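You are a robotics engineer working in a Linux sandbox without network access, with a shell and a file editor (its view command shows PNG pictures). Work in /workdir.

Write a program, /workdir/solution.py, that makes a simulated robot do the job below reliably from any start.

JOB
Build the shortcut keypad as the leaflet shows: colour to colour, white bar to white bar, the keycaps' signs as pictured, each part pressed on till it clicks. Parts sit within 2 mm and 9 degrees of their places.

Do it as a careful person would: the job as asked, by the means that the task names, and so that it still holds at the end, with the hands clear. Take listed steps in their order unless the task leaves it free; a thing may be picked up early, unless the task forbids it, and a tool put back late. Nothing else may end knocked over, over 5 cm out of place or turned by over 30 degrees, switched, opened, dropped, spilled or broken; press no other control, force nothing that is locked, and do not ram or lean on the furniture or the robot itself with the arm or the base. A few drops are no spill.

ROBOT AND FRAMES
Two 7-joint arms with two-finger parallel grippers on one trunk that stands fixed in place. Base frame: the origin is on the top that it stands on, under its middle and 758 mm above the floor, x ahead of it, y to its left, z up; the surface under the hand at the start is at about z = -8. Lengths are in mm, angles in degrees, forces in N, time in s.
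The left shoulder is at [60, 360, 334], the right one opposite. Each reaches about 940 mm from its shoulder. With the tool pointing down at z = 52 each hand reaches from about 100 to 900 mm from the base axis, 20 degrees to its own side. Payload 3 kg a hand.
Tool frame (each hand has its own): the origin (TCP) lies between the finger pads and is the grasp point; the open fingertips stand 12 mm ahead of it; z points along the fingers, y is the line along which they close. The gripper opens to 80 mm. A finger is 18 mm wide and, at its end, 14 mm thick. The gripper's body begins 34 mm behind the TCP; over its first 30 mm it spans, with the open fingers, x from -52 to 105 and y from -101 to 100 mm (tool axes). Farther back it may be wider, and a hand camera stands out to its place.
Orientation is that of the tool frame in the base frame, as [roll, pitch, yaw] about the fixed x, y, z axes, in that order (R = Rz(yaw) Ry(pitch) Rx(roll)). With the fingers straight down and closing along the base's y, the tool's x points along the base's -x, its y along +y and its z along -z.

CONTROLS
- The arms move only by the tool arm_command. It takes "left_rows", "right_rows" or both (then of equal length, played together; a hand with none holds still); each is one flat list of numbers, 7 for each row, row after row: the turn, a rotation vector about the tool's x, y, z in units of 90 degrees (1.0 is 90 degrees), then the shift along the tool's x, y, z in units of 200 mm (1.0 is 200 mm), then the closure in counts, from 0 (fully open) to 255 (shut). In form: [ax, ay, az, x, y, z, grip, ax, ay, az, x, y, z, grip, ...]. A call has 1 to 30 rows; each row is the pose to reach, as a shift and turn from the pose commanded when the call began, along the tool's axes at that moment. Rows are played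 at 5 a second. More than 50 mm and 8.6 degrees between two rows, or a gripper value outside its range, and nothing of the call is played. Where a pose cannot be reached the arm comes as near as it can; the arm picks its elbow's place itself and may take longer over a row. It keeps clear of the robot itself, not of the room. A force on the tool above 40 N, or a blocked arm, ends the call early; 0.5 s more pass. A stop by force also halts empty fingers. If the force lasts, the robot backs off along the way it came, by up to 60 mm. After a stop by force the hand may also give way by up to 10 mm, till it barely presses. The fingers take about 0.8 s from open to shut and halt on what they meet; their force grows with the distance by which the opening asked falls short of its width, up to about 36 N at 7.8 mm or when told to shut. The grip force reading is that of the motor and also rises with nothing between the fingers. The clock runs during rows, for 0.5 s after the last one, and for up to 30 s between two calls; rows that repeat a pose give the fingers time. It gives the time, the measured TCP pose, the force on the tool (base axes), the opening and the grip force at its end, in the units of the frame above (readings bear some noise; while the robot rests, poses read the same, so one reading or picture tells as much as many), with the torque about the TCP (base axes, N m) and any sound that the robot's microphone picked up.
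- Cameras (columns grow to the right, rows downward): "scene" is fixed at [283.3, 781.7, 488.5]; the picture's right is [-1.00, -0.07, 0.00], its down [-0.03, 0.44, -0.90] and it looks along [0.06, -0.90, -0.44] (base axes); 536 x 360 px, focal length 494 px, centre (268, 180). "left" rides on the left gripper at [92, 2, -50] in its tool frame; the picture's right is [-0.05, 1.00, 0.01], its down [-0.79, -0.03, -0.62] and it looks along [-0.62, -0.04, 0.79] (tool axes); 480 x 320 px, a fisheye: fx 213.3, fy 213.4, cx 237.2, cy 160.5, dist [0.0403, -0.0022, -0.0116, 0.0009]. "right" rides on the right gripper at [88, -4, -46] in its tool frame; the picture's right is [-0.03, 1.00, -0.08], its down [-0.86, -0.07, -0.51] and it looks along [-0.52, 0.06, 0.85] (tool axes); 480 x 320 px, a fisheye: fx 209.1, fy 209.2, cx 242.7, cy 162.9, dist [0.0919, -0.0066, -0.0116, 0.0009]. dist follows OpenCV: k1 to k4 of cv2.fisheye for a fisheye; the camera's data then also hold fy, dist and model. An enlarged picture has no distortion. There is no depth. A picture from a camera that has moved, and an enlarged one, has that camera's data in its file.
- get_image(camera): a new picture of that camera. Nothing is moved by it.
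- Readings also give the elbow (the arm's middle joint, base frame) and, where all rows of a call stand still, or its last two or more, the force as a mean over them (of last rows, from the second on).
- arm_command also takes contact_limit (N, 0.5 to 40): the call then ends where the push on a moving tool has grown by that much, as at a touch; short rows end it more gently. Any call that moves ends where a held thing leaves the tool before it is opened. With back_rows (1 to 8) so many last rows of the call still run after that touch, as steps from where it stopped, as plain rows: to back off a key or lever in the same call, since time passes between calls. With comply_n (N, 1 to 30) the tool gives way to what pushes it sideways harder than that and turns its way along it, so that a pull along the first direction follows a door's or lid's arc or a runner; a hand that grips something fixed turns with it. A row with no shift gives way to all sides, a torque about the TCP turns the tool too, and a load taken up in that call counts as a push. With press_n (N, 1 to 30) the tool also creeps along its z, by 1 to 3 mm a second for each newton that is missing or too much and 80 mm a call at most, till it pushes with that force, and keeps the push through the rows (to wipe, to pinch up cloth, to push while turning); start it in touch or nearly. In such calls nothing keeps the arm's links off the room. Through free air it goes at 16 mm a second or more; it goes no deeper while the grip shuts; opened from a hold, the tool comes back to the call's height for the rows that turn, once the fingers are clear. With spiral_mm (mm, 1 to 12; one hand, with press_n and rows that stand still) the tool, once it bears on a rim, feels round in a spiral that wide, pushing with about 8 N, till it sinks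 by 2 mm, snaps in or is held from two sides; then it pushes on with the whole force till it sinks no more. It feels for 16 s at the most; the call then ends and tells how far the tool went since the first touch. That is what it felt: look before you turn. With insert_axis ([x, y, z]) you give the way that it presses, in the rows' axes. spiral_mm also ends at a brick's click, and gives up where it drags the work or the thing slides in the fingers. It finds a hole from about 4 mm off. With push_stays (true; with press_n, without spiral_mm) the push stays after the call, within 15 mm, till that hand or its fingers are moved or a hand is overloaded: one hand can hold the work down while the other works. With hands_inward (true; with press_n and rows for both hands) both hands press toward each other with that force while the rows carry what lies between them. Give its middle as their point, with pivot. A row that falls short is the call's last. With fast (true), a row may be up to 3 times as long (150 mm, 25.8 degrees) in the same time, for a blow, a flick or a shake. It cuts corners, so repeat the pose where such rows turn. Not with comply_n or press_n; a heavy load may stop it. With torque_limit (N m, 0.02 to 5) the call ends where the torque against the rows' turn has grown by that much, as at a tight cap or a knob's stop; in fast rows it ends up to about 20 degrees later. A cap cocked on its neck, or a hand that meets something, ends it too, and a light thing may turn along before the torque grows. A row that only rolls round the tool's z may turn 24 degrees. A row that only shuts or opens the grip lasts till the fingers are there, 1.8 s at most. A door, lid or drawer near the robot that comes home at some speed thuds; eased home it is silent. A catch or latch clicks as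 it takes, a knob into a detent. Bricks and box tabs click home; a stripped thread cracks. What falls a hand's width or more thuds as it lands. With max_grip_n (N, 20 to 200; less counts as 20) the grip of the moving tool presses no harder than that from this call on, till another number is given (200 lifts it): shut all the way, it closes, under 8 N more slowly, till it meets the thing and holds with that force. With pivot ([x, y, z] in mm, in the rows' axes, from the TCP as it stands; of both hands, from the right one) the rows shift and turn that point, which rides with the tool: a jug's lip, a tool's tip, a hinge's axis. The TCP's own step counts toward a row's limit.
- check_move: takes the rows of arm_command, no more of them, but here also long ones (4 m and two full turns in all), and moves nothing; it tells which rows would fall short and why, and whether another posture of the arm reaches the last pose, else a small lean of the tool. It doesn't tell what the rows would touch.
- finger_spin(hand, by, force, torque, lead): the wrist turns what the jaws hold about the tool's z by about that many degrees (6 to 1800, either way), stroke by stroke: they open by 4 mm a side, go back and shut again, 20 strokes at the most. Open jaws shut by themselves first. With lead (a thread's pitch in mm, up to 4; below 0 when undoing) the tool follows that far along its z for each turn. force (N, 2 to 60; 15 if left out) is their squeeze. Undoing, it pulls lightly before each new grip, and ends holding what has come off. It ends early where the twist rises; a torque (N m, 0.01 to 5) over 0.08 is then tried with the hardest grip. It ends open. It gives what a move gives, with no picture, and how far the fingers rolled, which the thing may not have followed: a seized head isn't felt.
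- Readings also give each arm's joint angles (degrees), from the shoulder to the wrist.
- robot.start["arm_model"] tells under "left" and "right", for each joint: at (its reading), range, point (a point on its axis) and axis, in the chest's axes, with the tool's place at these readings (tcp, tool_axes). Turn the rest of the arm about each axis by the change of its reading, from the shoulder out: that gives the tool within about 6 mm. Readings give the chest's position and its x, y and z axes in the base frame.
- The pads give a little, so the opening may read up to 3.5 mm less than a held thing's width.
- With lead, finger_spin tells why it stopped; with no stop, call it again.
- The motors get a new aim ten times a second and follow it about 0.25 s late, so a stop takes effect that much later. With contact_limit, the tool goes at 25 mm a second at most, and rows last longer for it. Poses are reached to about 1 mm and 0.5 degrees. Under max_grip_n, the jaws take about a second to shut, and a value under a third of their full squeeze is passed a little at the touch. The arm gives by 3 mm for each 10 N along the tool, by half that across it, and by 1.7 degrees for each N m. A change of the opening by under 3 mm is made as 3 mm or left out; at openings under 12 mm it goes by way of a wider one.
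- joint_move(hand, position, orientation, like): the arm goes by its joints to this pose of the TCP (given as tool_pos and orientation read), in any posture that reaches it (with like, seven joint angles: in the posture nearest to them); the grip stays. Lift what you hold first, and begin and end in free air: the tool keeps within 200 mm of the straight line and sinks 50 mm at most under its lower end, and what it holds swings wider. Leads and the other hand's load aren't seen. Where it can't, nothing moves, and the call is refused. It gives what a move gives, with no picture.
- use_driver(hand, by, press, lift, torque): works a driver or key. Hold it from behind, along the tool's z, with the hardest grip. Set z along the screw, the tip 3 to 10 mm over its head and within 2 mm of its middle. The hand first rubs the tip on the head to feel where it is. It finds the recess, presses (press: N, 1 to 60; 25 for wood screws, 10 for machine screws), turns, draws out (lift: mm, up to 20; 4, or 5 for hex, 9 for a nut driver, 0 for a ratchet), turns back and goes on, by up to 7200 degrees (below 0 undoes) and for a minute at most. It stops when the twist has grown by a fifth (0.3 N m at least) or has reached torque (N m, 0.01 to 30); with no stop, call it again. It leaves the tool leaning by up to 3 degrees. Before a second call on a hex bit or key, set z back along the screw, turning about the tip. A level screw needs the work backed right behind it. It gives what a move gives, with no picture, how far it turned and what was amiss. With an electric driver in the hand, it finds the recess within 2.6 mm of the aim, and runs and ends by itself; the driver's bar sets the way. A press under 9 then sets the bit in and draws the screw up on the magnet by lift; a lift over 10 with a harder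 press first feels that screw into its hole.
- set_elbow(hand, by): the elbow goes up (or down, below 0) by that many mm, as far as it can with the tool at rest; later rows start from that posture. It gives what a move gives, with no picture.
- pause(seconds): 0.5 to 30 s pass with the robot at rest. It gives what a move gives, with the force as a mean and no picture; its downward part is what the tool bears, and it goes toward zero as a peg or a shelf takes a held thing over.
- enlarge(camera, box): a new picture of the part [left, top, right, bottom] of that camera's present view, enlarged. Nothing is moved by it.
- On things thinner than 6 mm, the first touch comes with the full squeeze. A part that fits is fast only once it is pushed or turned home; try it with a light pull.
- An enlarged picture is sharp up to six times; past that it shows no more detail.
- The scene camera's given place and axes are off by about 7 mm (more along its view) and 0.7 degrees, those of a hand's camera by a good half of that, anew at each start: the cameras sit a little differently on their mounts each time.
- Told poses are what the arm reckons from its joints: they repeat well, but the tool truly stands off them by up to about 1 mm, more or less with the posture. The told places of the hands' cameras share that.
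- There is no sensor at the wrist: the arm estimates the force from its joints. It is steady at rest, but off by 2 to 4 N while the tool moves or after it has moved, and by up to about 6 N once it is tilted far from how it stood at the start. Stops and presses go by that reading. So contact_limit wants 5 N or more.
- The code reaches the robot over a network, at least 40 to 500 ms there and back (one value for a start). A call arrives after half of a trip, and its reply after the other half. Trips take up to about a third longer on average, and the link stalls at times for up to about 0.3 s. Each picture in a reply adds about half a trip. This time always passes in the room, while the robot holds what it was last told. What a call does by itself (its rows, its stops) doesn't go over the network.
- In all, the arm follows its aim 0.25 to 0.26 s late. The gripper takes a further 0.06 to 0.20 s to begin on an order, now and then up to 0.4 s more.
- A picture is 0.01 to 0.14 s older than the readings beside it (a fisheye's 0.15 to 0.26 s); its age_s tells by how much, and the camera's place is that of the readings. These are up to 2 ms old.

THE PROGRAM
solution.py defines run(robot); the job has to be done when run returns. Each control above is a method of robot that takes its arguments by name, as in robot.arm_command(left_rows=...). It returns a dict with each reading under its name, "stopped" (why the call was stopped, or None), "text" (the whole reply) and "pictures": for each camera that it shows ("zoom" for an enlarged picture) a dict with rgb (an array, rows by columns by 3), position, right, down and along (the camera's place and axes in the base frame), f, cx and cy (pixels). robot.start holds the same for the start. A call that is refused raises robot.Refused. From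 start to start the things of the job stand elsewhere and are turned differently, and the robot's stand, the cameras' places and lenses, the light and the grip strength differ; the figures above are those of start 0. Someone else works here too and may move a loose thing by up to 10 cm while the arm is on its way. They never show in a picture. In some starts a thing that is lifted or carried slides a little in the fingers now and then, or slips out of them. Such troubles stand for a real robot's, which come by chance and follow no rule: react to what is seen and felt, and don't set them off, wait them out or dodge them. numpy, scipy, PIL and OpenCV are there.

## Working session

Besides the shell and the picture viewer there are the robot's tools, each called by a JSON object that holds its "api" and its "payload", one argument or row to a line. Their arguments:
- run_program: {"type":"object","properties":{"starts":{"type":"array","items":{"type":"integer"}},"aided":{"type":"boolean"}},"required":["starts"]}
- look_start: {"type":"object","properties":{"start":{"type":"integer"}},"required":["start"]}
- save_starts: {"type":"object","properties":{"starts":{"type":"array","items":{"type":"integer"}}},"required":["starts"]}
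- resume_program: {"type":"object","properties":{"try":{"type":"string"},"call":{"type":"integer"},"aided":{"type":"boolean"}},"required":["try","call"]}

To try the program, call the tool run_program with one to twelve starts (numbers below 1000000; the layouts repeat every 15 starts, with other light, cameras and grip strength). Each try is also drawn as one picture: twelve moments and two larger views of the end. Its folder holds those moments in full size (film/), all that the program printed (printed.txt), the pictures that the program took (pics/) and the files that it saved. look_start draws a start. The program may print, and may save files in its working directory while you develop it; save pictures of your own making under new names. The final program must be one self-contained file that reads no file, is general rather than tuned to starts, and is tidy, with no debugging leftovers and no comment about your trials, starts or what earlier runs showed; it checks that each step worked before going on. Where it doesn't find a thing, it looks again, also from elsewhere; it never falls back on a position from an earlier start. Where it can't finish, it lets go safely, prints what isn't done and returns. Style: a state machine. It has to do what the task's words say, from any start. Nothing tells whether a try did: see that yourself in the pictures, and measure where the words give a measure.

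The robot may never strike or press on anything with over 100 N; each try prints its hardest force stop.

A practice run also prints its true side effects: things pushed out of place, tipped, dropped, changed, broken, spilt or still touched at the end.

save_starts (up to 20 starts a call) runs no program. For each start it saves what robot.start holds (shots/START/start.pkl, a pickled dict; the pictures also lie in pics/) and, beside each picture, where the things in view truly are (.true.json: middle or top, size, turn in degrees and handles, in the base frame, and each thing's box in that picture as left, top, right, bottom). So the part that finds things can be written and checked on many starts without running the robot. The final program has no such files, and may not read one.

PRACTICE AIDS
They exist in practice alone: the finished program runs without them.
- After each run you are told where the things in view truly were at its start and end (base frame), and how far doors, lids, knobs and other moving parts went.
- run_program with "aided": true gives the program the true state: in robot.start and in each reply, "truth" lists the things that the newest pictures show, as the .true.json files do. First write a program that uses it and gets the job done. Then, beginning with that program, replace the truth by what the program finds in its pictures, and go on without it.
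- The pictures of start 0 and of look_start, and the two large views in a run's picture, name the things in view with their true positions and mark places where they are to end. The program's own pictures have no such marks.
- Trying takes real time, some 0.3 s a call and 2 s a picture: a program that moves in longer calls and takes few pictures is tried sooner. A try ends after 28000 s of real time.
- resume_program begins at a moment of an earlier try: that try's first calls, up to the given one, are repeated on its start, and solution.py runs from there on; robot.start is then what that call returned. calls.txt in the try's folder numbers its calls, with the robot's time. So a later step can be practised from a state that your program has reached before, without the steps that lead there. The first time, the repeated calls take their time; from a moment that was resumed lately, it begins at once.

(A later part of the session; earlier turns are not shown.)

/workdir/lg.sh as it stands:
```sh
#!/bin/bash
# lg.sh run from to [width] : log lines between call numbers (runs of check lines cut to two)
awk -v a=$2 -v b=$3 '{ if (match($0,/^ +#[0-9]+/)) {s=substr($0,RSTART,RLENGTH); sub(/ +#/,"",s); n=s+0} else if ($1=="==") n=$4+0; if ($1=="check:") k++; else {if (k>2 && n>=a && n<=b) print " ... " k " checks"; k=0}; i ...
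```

{"api": "run_program", "payload": {
  "starts": [19,26,29,20,22,23],
  "aided": true
}}

```text
start 19: the program ran to its end; ended at 1884 s after 1355 calls; force stops 0; side effects: none; picture: runs/044_start19/film.png
truly, at the start (base frame, mm): keypad case middle [246.0, 77.0, 16.0], turned -30.0 degrees; red key switch middle [337.0, -120.0, 30.0], turned 121.0 degrees; red keycap middle [229.0, -126.0, 28.0], turned -67.0 degrees; green key switch middle [242.0, -164.0, 30.0], turned -176.0 degrees; green keycap middle [241.0, -203.0, 28.0], turned -124.0 degrees; yellow key switch middle [279.0, -119.0, 30.0], turned -158.0 degrees; yellow keycap middle [322.0, -154.0, 28.0], turned 65.0 degrees; blue key switch middle [322.0, -210.0, 30.0], turned -85.0 degrees; blue keycap middle [269.0, -72.0, 28.0], turned 61.0 degrees; orange key switch middle [336.0, -86.0, 30.0], turned 22.0 degrees; orange keycap middle [273.0, -157.0, 28.0], turned -115.0 degrees; purple key switch middle [274.0, -213.0, 30.0], turned 179.0 degrees; purple keycap middle [226.0, -74.0, 28.0], turned -91.0 degrees; volume knob middle [217.0, -259.0, 31.0], turned 32.0 degrees; volume knob middle [301.0, -244.0, 31.0], turned 48.0 degrees; display middle [346.0, -249.0, 30.0], turned 92.0 degrees
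truly, at the end (base frame, mm): keypad case middle [247.0, 79.0, 16.0], turned -30.0 degrees; red key switch middle [227.0, -176.0, 30.0], turned 174.0 degrees; red keycap middle [228.0, -125.0, 28.0], turned -67.0 degrees; green key switch middle [230.0, 93.0, 22.0], turned -30.0 degrees; green keycap middle [240.0, -152.0, 28.0], turned 169.0 degrees; yellow key switch middle [257.0, 78.0, 22.0], turned -30.0 degrees; yellow keycap middle [257.0, 78.0, 31.0], turned -30.0 degrees; blue key switch middle [183.0, 74.0, 22.0], turned -30.0 degrees; blue keycap middle [183.0, 74.0, 31.0], turned 150.0 degrees; orange key switch middle [210.0, 58.0, 22.0], turned -30.0 degrees; orange keycap middle [210.0, 58.0, 31.0], turned 150.0 degrees; purple key switch middle [237.0, 43.0, 22.0], turned -30.0 degrees; purple keycap middle [237.0, 43.0, 31.0], turned 60.0 degrees; volume knob middle [277.0, 31.0, 30.0], turned 62.0 degrees; volume knob middle [305.0, 79.0, 30.0], turned 107.0 degrees; display middle [298.0, -87.0, 33.0], turned -133.0 degrees
th this grasp
[606] Setback in grip: the way down to the red switch is blocked
[617] Setback in grip: the way down to the red switch is blocked
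[628] Setback in grip: the way down to the red switch is blocked
[642] Setback in grip: the way down to the red switch is blocked
[654] Setback in grip: the way down to the red switch is blocked
[672] GAVE UP red switch
[755] Setback in carry: dropped blue switch
[830] Setback in grip: the way down to the green keycap is blocked
[849] Setback in carry: dropped green keycap
[875] Setback in set_down: something lies under the green keycap
[910] Setback in grip: the way down to the green keycap is blocked
[923] Setback in grip: the way down to the green keycap is blocked
[935] Setback in grip: the way down to the green keycap is blocked
[945] Setback in grip: the way down to the green keycap is blocked
[955] Setback in grip: the way down to the green keycap is blocked
[967] Setback in grip: the way down to the green keycap is blocked
[980] Setback in grip: the way down to the green keycap is blocked
[981] GAVE UP green keycap
[1004] Setback in carry: dropped purple keycap
[1047] Setback in grip: the way down to the purple keycap is blocked
[1058] Setback in grip: the way down to the purple keycap is blocked
[1068] Setback in grip: the way down to the purple keycap is blocked
[1079] Setback in grip: the way down to the purple keycap is blocked
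[1199] Setback in grip: the way down to the blue keycap is blocked
[1211] Setback in grip: the way down to the blue keycap is blocked
[1224] Setback in grip: the way down to the blue keycap is blocked
[1239] Setback in set_down: something lies under the blue keycap
[1243] Setback in set_down: something lies under the blue keycap
[1261] Setback in grip: the way down to the blue keycap is blocked
[1355] The keypad is built.
['calibrate', 'survey', 'DROP display', 'survey', 'set_down:display', 'set_down:display', 'set_down:display', 'set_down:display', 'set_down:display', 'set_down:display', 'set_down:display', 'set_down:display', 'DROP yellow switch', 'survey', 'calibrate', 'set_down:orange keycap', 'set_down:green switch', 'DROP red switch', 'survey', 'set_down:red switch', 'DROP blue switch', 'survey', 'DROP green keycap', 'survey', 'set_down:green keycap', 'set_down:green keycap', 'DROP purple keycap', 'survey', 'set_down:purple keycap', 'set_down:purple keycap', 'set_down:purple keycap', 'set_down:blue keycap', 'set_down:blue keycap', 'set_down:blue keycap'] pics 256 real 2294

start 26: the program ran to its end; ended at 3200 s after 1336 calls; force stops 0; side effects: none; picture: runs/044_start26/film.png
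truly, at the start (base frame, mm): keypad case middle [277.0, 193.0, 7.0], turned 136.0 degrees; red key switch middle [240.0, 36.0, 21.0], turned 97.0 degrees; red keycap middle [303.0, -61.0, 19.0], turned 131.0 degrees; green key switch middle [285.0, 6.0, 21.0], turned 76.0 degrees; green keycap middle [320.0, 21.0, 19.0], turned 177.0 degrees; yellow key switch middle [271.0, -73.0, 21.0], turned 164.0 degrees; yellow keycap middle [339.0, 59.0, 19.0], turned -133.0 degrees; blue key switch middle [367.0, -7.0, 21.0], turned -113.0 degrees; blue keycap middle [249.0, -12.0, 19.0], turned 107.0 degrees; orange key switch middle [269.0, -38.0, 21.0], turned -171.0 degrees; orange keycap middle [311.0, -23.0, 19.0], turned -81.0 degrees; purple key switch middle [269.0, 50.0, 21.0], turned -107.0 degrees; purple keycap middle [354.0, -52.0, 19.0], turned 173.0 degrees; volume knob middle [286.0, -119.0, 21.0], turned 135.0 degrees; volume knob middle [323.0, -98.0, 21.0], turned -3.0 degrees; display middle [363.0, -101.0, 21.0], turned 109.0 degrees
truly, at the end (base frame, mm): keypad case middle [278.0, 193.0, 7.0], turned 137.0 degrees; red key switch middle [312.0, 156.0, 13.0], turned 137.0 degrees; red keycap middle [312.0, 156.0, 22.0], turned -133.0 degrees; green key switch middle [291.0, 176.0, 13.0], turned 137.0 degrees; green keycap middle [291.0, 176.0, 22.0], turned 137.0 degrees; yellow key switch middle [269.0, 197.0, 13.0], turned 137.0 degrees; yellow keycap middle [269.0, 197.0, 22.0], turned 137.0 degrees; blue key switch middle [410.0, 110.0, -1.0], turned 95.0 degrees; blue keycap middle [249.0, -11.0, 19.0], turned 108.0 degrees; orange key switch middle [284.0, -92.0, 21.0], turned 0.0 degrees; orange keycap middle [311.0, -22.0, 19.0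], turned -81.0 degrees; purple key switch middle [296.0, 225.0, 13.0], turned 137.0 degrees; purple keycap middle [296.0, 225.0, 22.0], turned 136.0 degrees; volume knob middle [224.0, 206.0, 20.0], turned 32.0 degrees; volume knob middle [261.0, 245.0, 20.0], turned -77.0 degrees; display middle [292.0, 71.0, 23.0], turned 106.0 degrees
[104] Setback in carry: dropped display
[125] Setback in approach: the display is not where it was
[148] Setback in approach: the display is not where it was
[168] Setback in approach: the display is not where it was
[169] GAVE UP display
[188] Setback in carry: dropped yellow switch
[216] Setback in set_down: something lies under the yellow switch
[237] Setback in set_down: something lies under the yellow switch
[390] Setback in carry: dropped red switch
[529] Setback in grip: the way down to the purple switch is blocked
[543] Setback in grip: the way down to the purple switch is blocked
[603] Setback in carry: dropped orange switch
[621] Setback in grip: the way down to the orange switch is blocked
[631] Setback in grip: the way down to the orange switch is blocked
[652] Setback in grip: the way down to the orange switch is blocked
[664] Setback in grip: the way down to the orange switch is blocked
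[674] Setback in grip: the way down to the orange switch is blocked
[685] Setback in grip: the way down to the orange switch is blocked
[697] Setback in grip: the way down to the orange switch is blocked
[746] GAVE UP orange switch
[786] Setback in carry: dropped blue switch
[792] Setback in choose: there is no safe way to take the blue switch
[798] Setback in choose: there is no safe way to take the blue switch
[807] Setback in choose: there is no safe way to take the blue switch
[1098] GAVE UP blue switch
[1336] Setback in finish: no view from above is in reach
[1336] The keypad is built.
['calibrate', 'survey', 'DROP display', 'survey', 'survey', 'survey', 'DROP yellow switch', 'survey', 'set_down:yellow switch', 'set_down:yellow switch', 'set_down:yellow switch', 'set_down:yellow switch', 'calibrate', 'set_down:red switch', 'DROP red switch', 'survey', 'set_down:red switch', 'set_down:red switch', 'set_down:red switch', 'push:red switch', 'DROP orange switch', 'survey', 'set_down:orange switch', 'set_down:orange switch', 'set_down:blue switch', 'DROP blue switch', 'survey', 'survey', 'survey', 'survey', 'survey', 'survey', 'survey', 'survey', 'survey', 'survey', 'survey', 'survey'] pics 414 real 4478

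start 29: the program ran to its end; ended at 1349 s after 869 calls; force stops 0; side effects: none; picture: runs/044_start29/film.png
truly, at the start (base frame, mm): keypad case middle [187.0, 101.0, 11.0], turned -95.0 degrees; red key switch middle [200.0, -109.0, 26.0], turned 106.0 degrees; red keycap middle [293.0, -72.0, 24.0], turned 115.0 degrees; green key switch middle [182.0, -79.0, 26.0], turned -54.0 degrees; green keycap middle [244.0, -127.0, 24.0], turned -102.0 degrees; yellow key switch middle [192.0, -26.0, 26.0], turned 83.0 degrees; yellow keycap middle [286.0, -173.0, 24.0], turned -53.0 degrees; blue key switch middle [256.0, -81.0, 26.0], turned 135.0 degrees; blue keycap middle [298.0, -129.0, 24.0], turned 145.0 degrees; orange key switch middle [239.0, -46.0, 26.0], turned 5.0 degrees; orange keycap middle [312.0, -30.0, 24.0], turned -32.0 degrees; purple keycap middle [229.0, -157.0, 24.0], turned 93.0 degrees; volume knob middle [203.0, -230.0, 27.0], turned -64.0 degrees; display middle [280.0, -220.0, 26.0], turned 84.0 degrees; keypad leaflet middle [463.0, -15.0, 133.0], turned -91.0 degrees; pencil middle [515.0, -308.0, 76.0], turned -108.0 degrees
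truly, at the end (base frame, mm): keypad case middle [188.0, 102.0, 11.0], turned -95.0 degrees; red keycap middle [196.0, 155.0, 27.0], turned 175.0 degrees; green keycap middle [193.0, 124.0, 27.0], turned -95.0 degrees; yellow keycap middle [191.0, 92.0, 27.0], turned 85.0 degrees; blue keycap middle [155.0, 158.0, 27.0], turned -94.0 degrees; orange keycap middle [152.0, 127.0, 27.0], turned 175.0 degrees; purple keycap middle [149.0, 96.0, 27.0], turned 175.0 degrees; volume knob middle [156.0, 53.0, 25.0], turned 115.0 degrees; volume knob middle [213.0, 48.0, 25.0], turned -38.0 degrees; display middle [221.0, -56.0, 26.0], turned 91.0 degrees; keypad leaflet middle [463.0, -15.0, 133.0], turned -91.0 degrees; keypad parts board middle [236.0, -126.0, 10.0], turned -97.0 degrees
truly, parts that move: wide desk drawer slides from 0 (shut) to 340 (open) mm: 0 at the start, 0 to 0 on the way, 0 at the end; notebook cover turns from 0 (shut) to 170 (open) degrees: -0 at the start, -0 to -0 on the way, -0 at the end; laptop lid turns from 0 (shut) to 110 (open) degrees: -0 at the start, -0 to -0 on the way, -0 at the end
[99] Setback in carry: dropped display
[116] Setback in approach: the display is not where it was
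[135] Setback in approach: the display is not where it was
[182] Setback in approach: the display is not where it was
[202] GAVE UP display
[463] Setback in carry: stopped in row 13 (right hand): the held thing left the tool; the commanded pose is now the measured one
[486] Setback in set_down: something lies under the yellow keycap
[677] Setback in carry: dropped orange keycap
[869] The keypad is built.
['calibrate', 'survey', 'DROP display', 'survey', 'survey', 'survey', 'set_down:display', 'survey', 'calibrate', 'survey', 'set_down:yellow keycap', 'set_down:yellow keycap', 'set_down:yellow keycap', 'DROP orange keycap', 'survey', 'set_down:orange keycap'] pics 201 real 1873

start 20: the program ran to its end; ended at 1783 s after 1057 calls; force stops 0; side effects: none; picture: runs/044_start20/film.png
truly, at the start (base frame, mm): keypad case middle [258.0, 177.0, 14.0], turned -107.0 degrees; red key switch middle [238.0, -47.0, 29.0], turned 45.0 degrees; red keycap middle [341.0, -19.0, 27.0], turned 15.0 degrees; green key switch middle [244.0, -79.0, 29.0], turned 34.0 degrees; green keycap middle [310.0, -42.0, 27.0], turned -118.0 degrees; yellow key switch middle [311.0, 5.0, 29.0], turned 115.0 degrees; yellow keycap middle [350.0, -102.0, 27.0], turned -172.0 degrees; blue key switch middle [271.0, 63.0, 29.0], turned 57.0 degrees; blue keycap middle [297.0, -94.0, 27.0], turned -96.0 degrees; orange key switch middle [321.0, 42.0, 29.0], turned -139.0 degrees; orange keycap middle [347.0, -69.0, 27.0], turned 94.0 degrees; purple key switch middle [247.0, 0.0, 29.0], turned 152.0 degrees; purple keycap middle [370.0, 26.0, 27.0], turned 126.0 degrees; volume knob middle [227.0, -144.0, 29.0], turned 171.0 degrees; volume knob middle [286.0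, -136.0, 29.0], turned -16.0 degrees; display middle [318.0, -156.0, 29.0], turned 76.0 degrees
truly, at the end (base frame, mm): keypad case middle [257.0, 176.0, 14.0], turned -107.0 degrees; red key switch middle [277.0, 225.0, 20.0], turned -107.0 degrees; red keycap middle [277.0, 225.0, 30.0], turned 73.0 degrees; green key switch middle [268.0, 195.0, 20.0], turned -107.0 degrees; green keycap middle [268.0, 195.0, 30.0], turned -107.0 degrees; yellow key switch middle [258.0, 165.0, 20.0], turned -107.0 degrees; yellow keycap middle [258.0, 165.0, 30.0], turned -106.0 degrees; blue key switch middle [237.0, 238.0, 20.0], turned -107.0 degrees; blue keycap middle [237.0, 238.0, 30.0], turned -107.0 degrees; orange key switch middle [228.0, 208.0, 20.0], turned -107.0 degrees; orange keycap middle [228.0, 208.0, 30.0], turned 73.0 degrees; purple key switch middle [219.0, 178.0, 20.0], turned -107.0 degrees; purple keycap middle [219.0, 178.0, 30.0], turned -107.0 degrees; volume knob middle [215.0, 134.0, 28.0], turned -117.0 degrees; volume knob middle [270.0, 117.0, 28.0], turned 88.0 degrees; display middle [306.0, 183.0, 19.0], turned -107.0 degrees
[99] Setback in carry: dropped display
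[240] Setback in carry: dropped yellow switch
[472] Setback in carry: dropped orange switch
[563] Setback in carry: stopped in row 2 (right hand): the arm was blocked (forearm on something outside); the commanded pose is now the measured one
[636] Setback in carry: dropped yellow keycap
[869] Setback in carry: dropped blue keycap
[1057] The keypad is built.
['calibrate', 'survey', 'DROP display', 'survey', 'set_down:display', 'set_down:display', 'DROP yellow switch', 'survey', 'set_down:yellow switch', 'set_down:yellow switch', 'set_down:green switch', 'push:red switch', 'DROP orange switch', 'survey', 'set_down:orange switch', 'set_down:blue switch', 'DROP yellow keycap', 'survey', 'set_down:yellow keycap', 'set_down:yellow keycap', 'DROP blue keycap', 'survey', 'set_down:blue keycap', 'set_down:blue keycap'] pics 237 real 2249

start 22: the program ran to its end; ended at 1645 s after 978 calls; force stops 0; side effects: none; picture: runs/044_start22/film.png
truly, at the start (base frame, mm): keypad case middle [237.0, 97.0, 14.0], turned -164.0 degrees; red key switch middle [325.0, -141.0, 29.0], turned 19.0 degrees; red keycap middle [306.0, -51.0, 27.0], turned -160.0 degrees; green key switch middle [187.0, -86.0, 29.0], turned 179.0 degrees; green keycap middle [267.0, -27.0, 27.0], turned 56.0 degrees; yellow key switch middle [271.0, -149.0, 29.0], turned 28.0 degrees; yellow keycap middle [238.0, -58.0, 27.0], turned 161.0 degrees; blue key switch middle [219.0, -169.0, 29.0], turned 103.0 degrees; blue keycap middle [198.0, -127.0, 27.0], turned 10.0 degrees; orange key switch middle [295.0, -106.0, 29.0], turned 35.0 degrees; orange keycap middle [175.0, -25.0, 27.0], turned 11.0 degrees; purple key switch middle [230.0, -23.0, 29.0], turned 45.0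 degrees; purple keycap middle [255.0, -118.0, 27.0], turned -92.0 degrees; volume knob middle [215.0, -208.0, 29.0], turned -33.0 degrees; volume knob middle [262.0, -191.0, 29.0], turned -165.0 degrees; display middle [307.0, -188.0, 28.0], turned 104.0 degrees
truly, at the end (base frame, mm): keypad case middle [236.0, 95.0, 14.0], turned -162.0 degrees; red key switch middle [423.0, -114.0, 6.0], turned -171.0 degrees; red keycap middle [306.0, -52.0, 27.0], turned -160.0 degrees; green key switch middle [257.0, 98.0, 20.0], turned -162.0 degrees; green keycap middle [257.0, 98.0, 30.0], turned -162.0 degrees; yellow key switch middle [228.0, 89.0, 20.0], turned -162.0 degrees; yellow keycap middle [228.0, 89.0, 30.0], turned -162.0 degrees; blue key switch middle [274.0, 146.0, 20.0], turned -162.0 degrees; blue keycap middle [274.0, 146.0, 30.0], turned 18.0 degrees; orange key switch middle [245.0, 136.0, 20.0], turned -162.0 degrees; orange keycap middle [245.0, 136.0, 30.0], turned 108.0 degrees; purple key switch middle [216.0, 127.0, 20.0], turned -162.0 degrees; purple keycap middle [216.0, 127.0, 30.0], turned 108.0 degrees; volume knob middle [180.0, 106.0, 28.0], turned -16.0 degrees; volume knob middle [197.0, 53.0, 28.0], turned -88.0 degrees; display middle [211.0, -97.0, 28.0], turned -90.0 degrees
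[92] Setback in carry: dropped display
[143] Setback in approach: the display is not where it was
[162] Setback in approach: the display is not where it was
[221] GAVE UP display
[305] Setback in approach: the red switch is not where it was
[311] Setback in choose: there is no safe way to take the red switch
[318] Setback in choose: there is no safe way to take the red switch
[329] Setback in choose: there is no safe way to take the red switch
[338] Setback in choose: there is no safe way to take the red switch
[360] Setback in choose: there is no safe way to take the red switch
[382] Setback in choose: there is no safe way to take the red switch
[383] GAVE UP red switch
[521] Setback in carry: dropped yellow keycap
[543] Setback in grip: the fingers missed the yellow keycap
[551] Setback in approach: stopped in row 3 (left hand): the arm was blocked (arm near the robot's body); the commanded pose is now the measured one
[555] Setback in change_arm: stopped in row 1 (left hand): the arm was blocked (arm near the robot's body); the commanded pose is now the measured one
[559] Setback in change_arm: stopped in row 1 (left hand): the arm was blocked (arm near the robot's body); the commanded pose is now the measured one
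[686] Setback in carry: dropped purple keycap
[978] Setback in finish: no view from above is in reach
[978] The keypad is built.
['calibrate', 'survey', 'DROP display', 'survey', 'set_down:display', 'survey', 'survey', 'set_down:display', 'set_down:display', 'survey', 'survey', 'survey', 'survey', 'survey', 'survey', 'DROP yellow keycap', 'survey', 'calibrate', 'DROP purple keycap', 'survey', 'set_down:purple keycap', 'set_down:purple keycap'] pics 220 real 2180

start 23: the program ran to its end; ended at 441 s after 699 calls; force stops 0; side effects: the hand isn't clear of kp switch0; picture: runs/044_start23/film.png
truly, at the start (base frame, mm): keypad case middle [333.0, 96.0, 8.0], turned 19.0 degrees; red key switch middle [216.0, -218.0, 23.0], turned -14.0 degrees; red keycap middle [315.0, -116.0, 21.0], turned -61.0 degrees; green key switch middle [247.0, -200.0, 23.0], turned 131.0 degrees; green keycap middle [220.0, -168.0, 21.0], turned 148.0 degrees; yellow key switch middle [278.0, -130.0, 23.0], turned -50.0 degrees; yellow keycap middle [255.0, -245.0, 21.0], turned 22.0 degrees; blue key switch middle [245.0, -49.0, 23.0], turned 166.0 degrees; blue keycap middle [318.0, -155.0, 21.0], turned -47.0 degrees; orange key switch middle [265.0, -97.0, 23.0], turned -34.0 degrees; orange keycap middle [237.0, -80.0, 21.0], turned 86.0 degrees; purple key switch middle [311.0, -76.0, 23.0], turned 21.0 degrees; purple keycap middle [224.0, -133.0, 21.0], turned -41.0 degrees; volume knob middle [356.0, -82.0, 23.0], turned -59.0 degrees; volume knob middle [329.0, -196.0, 23.0], turned -121.0 degrees; display middle [305.0, -244.0, 23.0], turned 76.0 degrees
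truly, at the end (base frame, mm): keypad case middle [333.0, 96.0, 8.0], turned 19.0 degrees; red key switch middle [214.0, -219.0, 23.0], turned -16.0 degrees; red keycap middle [315.0, -116.0, 21.0], turned -61.0 degrees; green key switch middle [247.0, -201.0, 23.0], turned 131.0 degrees; green keycap middle [220.0, -168.0, 21.0], turned 148.0 degrees; yellow key switch middle [340.0, 103.0, 14.0], turned 19.0 degrees; yellow keycap middle [255.0, -245.0, 21.0], turned 22.0 degrees; blue key switch middle [243.0, -47.0, 23.0], turned 163.0 degrees; blue keycap middle [318.0, -155.0, 21.0], turned -47.0 degrees; orange key switch middle [265.0, -97.0, 23.0], turned -34.0 degrees; orange keycap middle [234.0, -79.0, 21.0], turned 89.0 degrees; purple key switch middle [316.0, -79.0, 23.0], turned 24.0 degrees; purple keycap middle [224.0, -133.0, 21.0], turned -41.0 degrees; volume knob middle [356.0, -82.0, 23.0], turned -59.0 degrees; volume knob middle [329.0, -196.0, 23.0], turned -121.0 degrees; display middle [299.0, 129.0, 13.0], turned 19.0 degrees
[90] Setback in carry: dropped display
[113] Setback in grip: the way down to the display is blocked
[160] Setback in grip: the way down to the display is blocked
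[173] Setback in grip: the way down to the display is blocked
[288] Setback in carry: no way leads there
[305] Setback in set_down: no way leads there
[322] Setback in set_down: no way leads there
[339] Setback in set_down: no way leads there
[356] Setback in set_down: no way leads there
[372] Setback in set_down: no way leads there
[388] Setback in set_down: no way leads there
[404] Setback in set_down: no way leads there
[421] Setback in set_down: no way leads there
[438] Setback in set_down: no way leads there
[455] Setback in set_down: no way leads there
[472] Setback in set_down: no way leads there
[489] Setback in set_down: no way leads there
[506] Setback in set_down: no way leads there
[523] Setback in set_down: no way leads there
[540] Setback in set_down: no way leads there
[555] Setback in set_down: no way leads there
[572] Setback in set_down: no way leads there
[589] Setback in set_down: no way leads there
[606] Setback in set_down: no way leads there
[623] Setback in set_down: no way leads there
[640] Setback in set_down: no way leads there
[699] Setback in finish: no view from above is in reach
[699] Not fitted: green switch, red switch, purple switch, orange switch, blue switch, yellow keycap, green keycap, red keycap, purple keycap, orange keycap, blue keycap, knob, knob
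['calibrate', 'survey', 'DROP display', 'survey', 'calibrate', 'set_down:green switch', 'set_down:green switch', 'set_down:green switch', 'set_down:green switch', 'set_down:green switch', 'set_down:green switch', 'set_down:green switch', 'set_down:green switch', 'set_down:green switch', 'set_down:green switch', 'set_down:green switch', 'set_down:green switch', 'set_down:green switch', 'set_down:green switch', 'set_down:green switch', 'set_down:green switch', 'set_down:green switch', 'set_down:green switch', 'set_down:green switch', 'set_down:green switch', 'set_down:green switch'] pics 65 real 704
```

```bash
cd /workdir && ./lg.sh 044_start23 255 306 210
```

```text
 #255 2r [248.5, -200.4, 33.5] Fz -0.3 gap 13.7 
 #256 3r [248.0, -200.8, 48.5] Fz -1.2 gap 13.7 
 check (row 1: joint 4 at its end; short by 5.0 mm and 0.0 degrees; another posture of the arm reaches the last pose)
 check (row 1: joint 4 at its end; short by 5.0 mm and 0.0 degrees; another posture of the arm reaches the last pose)
 ... 16 checks
== carry call 272 t=362 real=492 right green switch
 check (row 1: joint 4 at its end; short by 5.0 mm and 0.0 degrees; another posture of the arm reaches the last pose)
 check (row 1: joint 4 at its end; short by 5.0 mm and 0.0 degrees; another posture of the arm reaches the last pose)
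 ... 16 checks
!! Setback in carry: no way leads there
== recover call 288 t=362 real=503 right green switch
 #289 2r [248.1, -200.7, 49.4] Fz -1.2 gap 13.7 
== set_down call 289 t=367 real=504 right green switch
 check (row 1: joint 4 at its end; short by 6.0 mm and 0.0 degrees; another posture of the arm reaches the last pose)
 check (row 1: joint 4 at its end; short by 6.0 mm and 0.0 degrees; another posture of the arm reaches the last pose)
 ... 16 checks
!! Setback in set_down: no way leads there
== recover call 305 t=367 real=508 right green switch
 #306 2r [248.3, -200.7, 49.4] Fz -1.2 gap 13.7 
== set_down call 306 t=370 real=509 right green switch
 check (row 1: joint 4 at its end; short by 6.0 mm and 0.0 degrees; another posture of the arm reaches the last pose)
 check (row 1: joint 4 at its end; short by 6.0 mm and 0.0 degrees; another posture of the arm reaches the last pose)
 ... 16 checks
!! Setback in set_down: no way leads there
```

```bash
cd /workdir && ./lg.sh 044_start22 895 980 210 | tail -32; echo; ./lg.sh 044_start26 1255 1340 210 | tail -22
```

```text
 TRUTH tilt 0 err [-0.2 -1.1 0.1]
 settle v220 knob q=0.40 [180.17 105.6 22.88][ -0. -0. -162.2] d [-0.55 -0.61 0.91][ 0. -0. -0.] hue 0.00 tilt 0 under 4.8
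 TRUTH tilt 0 err [ 0.2 -0.4 2.6]
 settle v220 knob q=0.39 [180.17 105.64 22.93][ -0. -0. -162.2] d [-0.56 -0.64 0.17][ 0. -0. 0.] hue 0.00 tilt 0 under 4.8
 TRUTH tilt 0 err [ 0.2 -0.4 2.6]
 settle v220 knob q=0.24 [179.58 104.27 23.1 ][ -0. 0. -162.2] d [ 0.42 0.48 -0.47][-0. -0. 0.] hue 0.00 tilt 0 under 5.0
 TRUTH tilt 0 err [-0.4 -1.7 2.8]
 settle v220 knob q=0.27 [180.16 105.58 25.63][ -0. 0. -162.2] d [-0.54 -0.58 1.26][-0. -0. 0.] hue 0.00 tilt 0 under 7.5
 TRUTH tilt 0 err [ 0.2 -0.4 5.3]
 settle v220 knob q=0.27 [180.2 105.68 26.06][ -0. 0. -162.2] d [-0.61 -0.67 0.89][-0. -0. 0.] hue 0.00 tilt 0 under 8.0
 TRUTH tilt 0 err [ 0.2 -0.3 5.8]
 settle v220 knob q=0.24 [180.18 105.58 26.97][ -0. 0. -162.2] d [-0.55 -0.58 1. ][-0. -0. -0.] hue 0.00 tilt 0 under 8.9
 TRUTH tilt 0 err [ 0.2 -0.4 6.7]
 settle v220 knob q=0.24 [180.18 105.51 27.51][ -0. 0. -162.2] d [-0.53 -0.52 0.74][-0. -0. -0.] hue 0.00 tilt 0 under 9.4
 TRUTH tilt 0 err [ 0.2 -0.5 7.2]
 settle v220 knob q=0.19 [180.18 105.66 28.21][ -0. 0. -162.2] d [-0.58 -0.66 0.65][-0. -0. 0.] hue 0.00 tilt 0 under 10.1
 TRUTH tilt 0 err [ 0.2 -0.3 7.9]
 settle v220 knob q=0.17 [180.16 105.5 28.71][ -0. 0. -162.2] d [-0.51 -0.51 0.35][-0. -0. 0.] hue 0.00 tilt 0 under 10.6
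 TRUTH tilt 0 err [ 0.2 -0.5 8.4]
 settle v220 knob q=0.17 [180.14 105.43 29.51][ -0. -0. -162.2] d [-0.46 -0.45 0.34][ 0. -0. -0.] hue 0.02 tilt 0 under 11.4
 TRUTH tilt 0 err [ 0.1 -0.6 9.2]
 settle v220 knob q=0.24 [179.45 103.81 28.84][ -0. 0. -162.2] d [ 0.68 0.88 -1.13][-0. -0. 0.] hue 0.00 tilt 0 under 10.7
 TRUTH tilt 0 err [-0.5 -2.2 8.5]
 STAND knob 0.04 [ 0.02 -0.05 0.06][ 0. -0. 0.]
== finish call 918 t=1630 real=2167 left knob
 #919 5r [179.5, 104.1, 70.8] Fz -0.3 gap 29.0 
 #920 joint_move [164 9 -83 172 51 11 -72] [25.9, 265.1, 645.1] 
 check (row 1: joint 1, 4 at its end; short by 23.0 mm and 0.0 degrees; another posture of the arm reaches the last pose)
 check (row 1: joint 1 at its end; short by 25.0 mm and 0.0 degrees; another posture of the arm reaches the last pose)
 ... 58 checks
!! Setback in finish: no view from above is in reach
!! The keypad is built.

 settle v414 knob q=0.34 [259.95 245.81 16.55][ -0. 0. 136.4] d [ 0.51 0.15 -1.56][0. 0. 0.] hue 0.00 tilt 0 under 5.7
 TRUTH tilt 0 err [-1.1 0.8 4. ]
 settle v414 knob q=0.24 [260.17 245.68 17.91][ 0. -0. 136.4] d [ 0.26 0.09 -1.01][-0. -0. 0.] hue 0.00 tilt 0 under 7.0
 TRUTH tilt 0 err [-0.8 0.7 5.3]
 settle v414 knob q=0.25 [260.1 245.71 19.16][ 0. 0. 136.4] d [ 0.33 0.12 -0.55][ 0. -0. -0.] hue 0.00 tilt 0 under 8.3
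 TRUTH tilt 0 err [-0.9 0.7 6.6]
 settle v414 knob q=0.22 [260.08 245.68 20.15][ -0. -0. 136.4] d [ 0.32 0.15 -0.36][-0. 0. -0.] hue 0.00 tilt 0 under 9.3
 TRUTH tilt 0 err [-0.9 0.7 7.6]
 settle v414 knob q=0.22 [260.39 245.64 21.38][ 0. -0. 136.4] d [ 0.07 -0.04 0.07][-0. -0. 0.] hue 0.00 tilt 0 under 10.5
 TRUTH tilt 0 err [-0.6 0.6 8.8]
 settle v414 knob q=0.25 [259.39 245.76 20.91][ 0. 0. 136.4] d [ 0.88 0.56 -1.2 ][ 0. 0. -0.] hue 0.00 tilt 0 under 10.0
 TRUTH tilt 0 err [-1.6 0.8 8.3]
 settle v414 knob q=0.18 [260.12 245.66 22.15][ -0. 0. 136.4] d [ 0.28 0.14 -0.76][ 0. 0. -0.] hue 0.01 tilt 0 under 11.3
 TRUTH tilt 0 err [-0.9 0.7 9.6]
 STAND knob 0.05 [-0.19 -0.07 0.32][ 0. 0. -0.]
== finish call 1295 t=3192 real=4468 left knob
 #1296 5r [258.4, 245.5, 121.3] Fz 1.8 gap 28.9 
 check (row 8: joint 5, 6 at its end; short by 5.0 mm and 3.0 degrees; another post
 check (row 7: joint 5, 6 at its end; short by 4.0 mm and 2.0 degrees; another p
 ... 40 checks
!! Setback in finish: no view from above is in reach
!! The keypad is built.
```

```bash
cd /workdir && ./lg.sh 044_start23 160 257 190 | grep -v "TRUTH\|settle\|find_" | tail -75; cat dev.py | head -60
```

```text
 #185 10r {'contact_limit': 8} [264.4, -48.3, 33.6] Fz 2.9 gap 44.1 
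 #186 2r [264.4, -48.3, 33.5] Fz 4.1 gap 38.6 
 #187 8r [264.9, -48.1, 56.5] Fz 0.6 gap 38.6 
== carry call 187 t=285 real=398 right display
 #189 11r [297.2, 130.7, 57.8] Fz 0.0 gap 38.6 [ 65 30 1 120 -13 40 -33]
 find v50 case q=1.00 [311.57 93.41 12.1 ][ 0. -0. 19.1] d [ 0.13 0.08 -0.09][ 0. -0. 0.1] 
== align call 191 t=288 real=403 right display
 #192 5r [299.2, 130.2, 34.6] Fz -0.6 gap 38.6 
 find v52 case q=1.00 [311.44 93.18 12.23][ 0. -0. 19.] d [-0.2 -0.17 0.04][ 0. -0. -0.1] 
 #195 3r [298.9, 129.9, 35.1] Fz -0.3 gap 38.6 
 #196 3r [299.0, 130.4, 34.6] Fz 0.3 gap 38.6 
 CENTRE 0.25 [298.84 130.27 27.59] calls 2 first [ 0.36 -0.07] left [0.16 0.13]
== insert call 196 t=293 real=409 right display
 #197 7r [298.9, 130.3, 29.5] Fz 0.0 gap 38.6 
== press call 197 t=295 real=412 right display
 #198 4r [299.0, 130.9, 28.6] Fz 4.8 gap 38.6 
 #199 4r [299.0, 130.9, 28.5] Fz 10.0 gap 38.6 
 #200 4r [299.0, 130.9, 28.5] Fz 15.2 gap 38.6 
 #201 4r [299.0, 130.9, 28.4] Fz 19.1 gap 38.6 
 #202 3r [299.0, 130.9, 28.3] Fz 21.8 gap 38.6 
 #203 3r [299.1, 130.6, 27.3] Fz 22.3 gap 38.6 ['heard: snap'] 
 #204 8r [299.1, 130.6, 27.3] Fz 6.4 gap 38.6 
 #205 3r [299.1, 130.6, 27.3] Fz 3.8 gap 38.6 
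 #206 2r [299.1, 130.5, 27.2] Fz 0.1 gap 48.8 
 #207 4r [298.3, 129.6, 55.9] Fz -1.9 gap 48.8 
== check call 207 t=310 real=428 right display
 find v54 case q=1.00 [311.56 93.33 12.14][ 0. -0. 19.] d [ 0.16 0.1 -0.05][ 0. -0. 0.] 
 STAND display -0.05 [-0.06 0.02 -0.07][0. 0. 0.2]
== approach call 209 t=310 real=430 right yellow switch
 PLAN cost 0.4 right yaw 0 rest None grasp 0/0 twist -141 radius 317 hand 51 fingers [23.85 10.37]
 #212 24r [310.6, -168.1, 98.9] Fz -0.4 gap 23.8 [ 50 -6 -14 171 -6 14 91]
 #215 6r [277.9, -129.7, 49.3] Fz 0.3 gap 23.8 [ 57 8 -6 168 16 3 86]
== grip call 216 t=318 real=438 right yellow switch
 CENTRE 0.6 [ 278.03 -129.79 33.97] calls 0 first [-0.13 0.09] left [-0.13 0.09]
 #218 10r {'contact_limit': 8} [277.8, -129.4, 33.9] Fz 0.0 gap 23.8 
 #219 2r [277.8, -129.3, 33.9] Fz 0.1 gap 13.7 
 #220 3r [277.9, -129.9, 57.4] Fz -1.0 gap 13.7 
== carry call 220 t=324 real=444 right yellow switch
 #222 12r [338.4, 104.0, 54.9] Fz -1.5 gap 13.7 [ 55 28 3 128 -4 25 43]
 find v58 case q=1.00 [311.73 93.25 12.27][-0. -0. 19.] d [ 0.13 -0.13 0.08][-0. -0. -0.] 
== align call 224 t=328 real=449 right yellow switch
 #225 5r [340.8, 103.1, 31.7] Fz 0.1 gap 13.7 
 find v60 case q=0.99 [311.58 93.61 12.32][-0. -0. 19.] d [-0.03 0.39 0.12][-0. -0. 0.] 
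 #228 3r [339.8, 103.1, 32.0] Fz -1.7 gap 13.7 
 #229 3r [339.9, 103.2, 32.1] Fz -1.5 gap 13.7 
 CENTRE 0.25 [340.08 103.2 25.73] calls 2 first [ 0.72 -0.1 ] left [-0.18 -0. ]
== insert call 229 t=333 real=455 right yellow switch
 #230 7r [340.1, 103.3, 26.8] Fz 2.0 gap 13.7 
== press call 230 t=335 real=457 right yellow switch
 #231 4r [340.1, 103.4, 26.8] Fz 7.7 gap 13.7 
 #232 4r [340.1, 103.4, 26.7] Fz 12.8 gap 13.7 
 #233 4r [340.1, 103.4, 26.6] Fz 17.4 gap 13.7 
 #234 4r [340.0, 103.3, 26.5] Fz 20.8 gap 13.7 
 #235 3r [340.1, 103.0, 25.5] Fz 21.1 gap 13.7 ['heard: snap'] 
 #236 8r [340.1, 103.0, 25.3] Fz 6.4 gap 13.7 
 #237 3r [340.0, 102.9, 25.4] Fz 1.5 gap 13.7 
 #238 2r [339.1, 102.2, 24.6] Fz 0.2 gap 23.4 
 #239 4r [339.4, 102.6, 56.5] Fz -0.5 gap 23.4 
== check call 239 t=348 real=471 right yellow switch
 find v62 case q=1.00 [311.49 93.51 12. ][-0. 0. 19.] d [-0.12 -0.07 -0.19][ 0. 0. -0.] 
 STAND yellow switch 0.0 [-0.22 -0.03 0.2 ][-0. -0. -0.]
== approach call 241 t=348 real=473 right green switch
 PLAN cost 2.7 right yaw 0 rest None grasp 0/0 twist 45 radius 246 hand 60 fingers [18.85 1.18]
 check (row 14: joint 4 at its end; short by 7.0 mm and 2.0 degrees; another posture of the arm reaches the last pose)
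 check (row 14: joint 4 at its end; short by 10.0 mm and 3.0 degrees; another posture of the arm reaches the last pose)
 ... 3 checks
 #246 17r [248.3, -201.5, 49.9] Fz 0.4 gap 18.3 [ 2 6 18 174 -70 2 -40]
 #250 4r [248.0, -200.5, 49.9] Fz -0.7 gap 18.3 
== grip call 252 t=356 real=482 right green switch
 CENTRE 0.6 [ 247.82 -200.09 33.97] calls 0 first [ 0.18 -0.41] left [ 0.18 -0.41]
 #254 10r {'contact_limit': 8} [248.6, -200.4, 33.4] Fz -0.5 gap 18.3 
 #255 2r [248.5, -200.4, 33.5] Fz -0.3 gap 13.7 
 #256 3r [248.0, -200.8, 48.5] Fz -1.2 gap 13.7 
 check (row 1: joint 4 at its end; short by 5.0 mm and 0.0 degrees; another posture of the arm reaches the last pose)
 check (row 1: joint 4 at its end; short by 5.0 mm and 0.0 degrees; another posture of the arm reaches the last pose)


# ======== development tail
import time as _time, pickle as _pickle, sys as _sys
np.set_printoptions(precision=2,suppress=True,linewidth=200)
_G=dict(n=0,pic=0,call=0,log=[],state='',clock=0,t0=_time.time(),brief=[])
_LOG=open('log.txt','w')
def _p(*a): _LOG.write(' '.join(str(x) for x in a)+'\n'); _LOG.flush()
_print=print
def print(*a): _p('!!',*a); _print(f"[{_G['call']}]",*a)
def _show(p): return f'{p[:3,3]}{turn_of(p).round(1)}'
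def _overlay(view,shape,pose,blockers,tag):
    im=cv2.convertScaleAbs(view.rgb[...,::-1].copy(),alpha=min(2.5,100/view.rgb.mean()))
    o=Outline(view,shape,pose,blockers); o.snap(max(2,.4*o.px_per_mm))
    e=abs(((o.pixels-o.targets)*o.normals).sum(1))
    for u,f,k in zip(o.pixels,o.found,e): cv2.circle(im,(int(u[0]*16),int(u[1]*16)),20 if o.px_per_mm>4 else 10,(0,255,0) if f and k<max(.7,.17*o.px_per_mm) else (255,0,255),-1,cv2.LINE_AA,4)
    cv2.imwrite(f"o{view.id:03d}_{_G['state']}_{tag.replace(' ','_')}.jpg",im)
def _wrap(cls,name):
    def deco(f):
        old=getattr(cls,name)
        def new(self,*a,**k): return f(old,self,*a,**k)
        new.__name__=name; setattr(cls,name,new)
    return deco
@_wrap(View,'__init__')
def _(old,self,picture,*a):
    old(self,picture,*a); _G['pic']+=1; self.id=_G['pic']
    _G.setdefault('views',{})[self.id]=dict(pic={k:v for k,v in picture.items() if k!='rgb'},gap=self.gap,told=self.mount.told,true=self.mount.true)
def _rec(self,view,thing,guess,r,what):
    _p(f'   {what} v{view.id} {thing.name} q={r[1]:.2f}',_show(r[0]),'d',_show(inv(guess)@r[0]),f'hue {self.flaws(view,thing,r[0]):.2f} tilt {tilt_of(r[0]):.0f} under {self.underside(thing,r[0])-self.level:.1f}' if thing in self.parts else '')
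    _G['log'].append(dict(state=_G['state'],view=view.id,name=thing.name,pose=r[0],q=r[1],size=self.size,level=self.level,case=self.case.pose,guess=guess,index=self.parts.index(thing) if thing in self.parts else -1,parts=[(p.pose,p.found,p.seated) for p in self.parts]))
    if _G['state']!='survey': _overlay(view,thing.shape,self.seen(view,r[0]),self.blockers(view,thing),thing.name)
@_wrap(Bench,'find')
def _(old,self,view,thing,guesses,*a,**k):
    _G['in']=_G.get('in',0)+1
    try: r=old(self,view,thing,guesses,*a,**k)
    finally: _G['in']-=1
    if not _G['in']: _rec(self,view,thing,guesses[0],r,'find')
    return r
@_wrap(Bench,'settle')
def _(old,self,view,thing,guess,*a,**k):
    r=old(self,view,thing,guess,*a,**k)
    if not _G.get('in'): _rec(self,view,thing,guess,r,'settle')
    return r
@_wrap(Bench,'stand_off')
def _(old,self,*a):
    r=old(self,*a); _p('   STAND',a[1].name,r and round(r,2),_show(inv(self.seat(a[1]))@a[2])) if _G['state']!='approach' or r is not None else 0; return r
@_wrap(Arm,'centre')
def _(old,self,goal,tol):
    n=_G['call']; e0=(self.pose-goal)[:2,3]; old(self,goal,tol); _p('   CENTRE',tol,goal[:3,3],'calls',_G['call']-n,'first',e0,'left',(self.pose-goal)[:2,3])
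@_wrap(Bench,'correct_height')
def _(old,self,m,e): old(self,m,e); _p('   TOUCH',round(e,2),round(self.level,2))
@_wrap(Bench,'calibrate')
def _(old,self,mount,s):
    old(self,mount,s); _p('   CAL',len(s),_show(inv(mount.told)@mount.true),self.size,self.level)
for _n in('find_held','find_loose'):
    @_wrap(Bench,_n)
    def _(old,self,view,part,x,*a,_n=_n,**k):
        g=view.tool@x if _n=='find_held' else x; _G['in']=_G.get('in',0)+1
        try: r=old(self,view,part,x,*a,**k)
        finally: _G['in']-=1
```

```bash
cd /workdir && sed -n 60,120p dev.py | cut -c1-420; for s in 23 22 26; do grep "check:" runs/044_start$s/log.txt | tail -42 | head -6 | cut -c1-330; echo; done
```

```text
        finally: _G['in']-=1
        _rec(self,view,part,g,r,_n); return r
for _n in 'park choose scout map_room find_case calibrate survey prepare approach grip carry align press check push set_down recover finish touch examine insert change_arm slide_case release'.split():
    if hasattr(Job,_n):
        @_wrap(Job,_n)
        def _(old,self,_n=_n):
            _G['state']=_n; pl=self.plan
            if _n!='choose': _p(f"== {_n} call {_G['call']} t={_G['clock']:.0f} real={_time.time()-_G['t0']:.0f} {self.arm.side} {pl.part.name if pl else ''}")
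            if _n=='approach':
                t=pl.part.pose@pl.grasp
                _p(f'   PLAN cost {pl.cost:.1f} {pl.arm.side} yaw {pl.yaw} rest {None if pl.rest is None else _show(pl.rest)} grasp {wrap(yaw_of(pl.grasp@DOWN),90):.0f}/{np.degrees(np.arcsin(pl.grasp[2,0])):.0f} twist {pl.arm.twist(t):.0f} radius {pl.arm.radius(t[:3,3]):.0f} hand {self.planner.hand_room(t):.0f} fingers',np.array(self.planner.finger_room(pl.part,pl.part.pose,pl.grasp)))
            if _n in('push','set_down','find_case','survey','calibrate','examine'): _G['brief'].append(_n+(':'+pl.part.name if pl and _n in('push','set_down') else ''))
            r=old(self)
            if _n=='map_room': np.save('room.npy',self.bench.room)
            if _n=='survey':
                for p in self.bench.parts: _p('   PART',p.name,p.found,_show(p.pose))
            return r
class _Spy:
    def __init__(s,robot): s._r=robot; s.start=robot.start; s.Refused=robot.Refused
    def __getattr__(s,n):
        def f(**k):
            _G['call']+=1; r=getattr(s._r,n)(**k); _G['clock']=r.get('clock',_G['clock'])
            if n=='arm_command':
                side='left' if 'left_rows' in k else 'right'; o={a:b for a,b in k.items() if 'rows' not in a and a!='insert_axis'}
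                extra=[l[:110] for l in r['text'].split('\n') if not l.startswith(('left','right','chest','clock','stops so','head pan'))]
                _p(f"      #{_G['call']} {len(k[side+'_rows'])//7}r",o or '',r[side+'_tool_pos'],'F',r[side+'_wrist_force'],'gap',r[side+'_finger_gap'],extra or '',np.rint(r[side+'_joint angles']).astype(int) if len(k[side+'_rows'])>34 and _G['state'] in('approach','carry','set_down') else '')
            elif n in('set_elbow','joint_move'): _p(f"      #{_G['call']} {n}",np.rint(r[k['hand']+'_joint angles']).astype(int),r[k['hand']+'_elbow'],r['stopped'] or '')
            elif n=='check_move' and 'short' in r['text']: _p('      check:',r['text'][:200])
            return r
        return f
def run(robot):
    try: Job(_Spy(robot)).run()
    finally:
        _pickle.dump(dict(log=_G['log'],views=_G.get('views')),open('fits.pkl','wb')); _print(_G['brief'],'pics',_G['pic'],'real',round(_time.time()-_G['t0']))
      check: right hand would fall short: row 1, 2, 3, 4, 5, 6, 7, 8, 9, 10, 11, 12, 13, 14, 15, 16, 17, 18 (row 1: joint 4 at its end (1 is at the shoulder); short by 18.0 mm and 8.0 degrees; another posture of t
      check: right hand would fall short: row 1, 2, 3, 4, 5, 6, 7, 8, 9, 10, 11, 12, 13, 14, 15, 16, 17, 18 (row 1: joint 4 at its end (1 is at the shoulder); short by 21.0 mm and 8.0 degrees; another posture of t
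      check: right hand would fall short: row 1, 2, 3, 4, 5, 6, 7, 8, 9, 10, 11, 12, 13, 14, 15, 16, 17, 18 (row 1: the arm would meet the robot's body; short by 15.0 mm and 8.0 degrees; another posture of the arm
      check: right hand would fall short: row 1, 2, 3, 4, 5, 6, 7, 8, 9, 10, 11, 12, 13, 14, 15, 16, 17 (row 1: joint 4 at its end (1 is at the shoulder); short by 19.0 mm and 8.0 degrees; another posture of the a
      check: right hand would fall short: row 1, 2, 3, 4, 5, 6, 7, 8, 9, 10, 11, 12, 13, 14, 15, 16, 17 (row 1: joint 4 at its end (1 is at the shoulder); short by 22.0 mm and 8.0 degrees; another posture of the a
      check: right hand would fall short: row 1, 2, 3, 4, 5, 6, 7, 8, 9, 10, 11, 12, 13, 14, 15, 16, 17 (row 1: the arm would meet the robot's body; short by 16.0 mm and 8.0 degrees; another posture of the arm rea

      check: left hand would fall short: row 1, 2, 3, 4, 5, 6, 7, 8, 9, 10, 11, 12, 13, 14 (row 1: joint 1, 4 at its end (1 is at the shoulder); short by 21.0 mm and 7.0 degrees; another posture of the arm reaches
      check: left hand would fall short: row 1, 2, 3, 4, 5, 6, 7, 8, 9, 10, 11, 12, 13, 14 (row 1: joint 1, 4 at its end (1 is at the shoulder); short by 24.0 mm and 7.0 degrees; another posture of the arm reaches
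      check: left hand would fall short: row 1, 2, 3, 4, 5, 6, 7, 8, 9, 10, 11, 12, 13 (row 1: joint 1, 4 at its end (1 is at the shoulder); short by 16.0 mm and 7.0 degrees; another posture of the arm reaches the
      check: left hand would fall short: row 1, 2, 3, 4, 5, 6, 7, 8, 9, 10, 11, 12, 13, 14 (row 1: joint 1, 4 at its end (1 is at the shoulder); short by 23.0 mm and 7.0 degrees; another posture of the arm reaches
      check: left hand would fall short: row 1, 2, 3, 4, 5, 6, 7, 8, 9, 10, 11, 12, 13, 14 (row 1: joint 1, 4 at its end (1 is at the shoulder); short by 27.0 mm and 8.0 degrees; another posture of the arm reaches
      check: left hand would fall short: row 1, 2, 3, 4, 5, 6, 7 (row 1: joint 1 at its end (1 is at the shoulder); short by 18.0 mm and 7.0 degrees; another posture of the arm reaches the last pose)

      check: left hand would fall short: row 1 (row 1: the arm would meet the robot's body; short by 24.0 mm and 8.0 degrees; another posture of the arm reaches the last pose)
      check: left hand would fall short: row 1, 2 (row 1: the arm would meet the robot's body; short by 23.0 mm and 8.0 degrees; another posture of the arm reaches the last pose)
      check: left hand would fall short: row 8, 9, 10, 11, 12, 13, 14, 15, 16, 17, 18, 19, 20, 21, 22, 23, 24, 25 (row 8: joint 5, 6 at its end (1 is at the shoulder); short by 5.0 mm and 3.0 degrees; another post
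      check: left hand would fall short: row 7, 8, 9, 10, 11, 12, 13, 14, 15, 16, 17, 18, 19, 20, 21, 22, 23, 24, 25 (row 7: joint 5, 6 at its end (1 is at the shoulder); short by 4.0 mm and 2.0 degrees; another p
      check: left hand would fall short: row 10, 11, 12, 13, 14, 15, 16, 17, 18, 19, 20, 21, 22, 23, 24, 25 (row 10: joint 5, 6 at its end (1 is at the shoulder); short by 9.0 mm and 8.0 degrees; another posture o
      check: left hand would fall short: row 9, 10, 11, 12, 13, 14, 15, 16, 17, 18, 19, 20, 21, 22, 23, 24, 25 (row 9: joint 5, 6 at its end (1 is at the shoulder); short by 13.0 mm and 9.0 degrees; another postur
```

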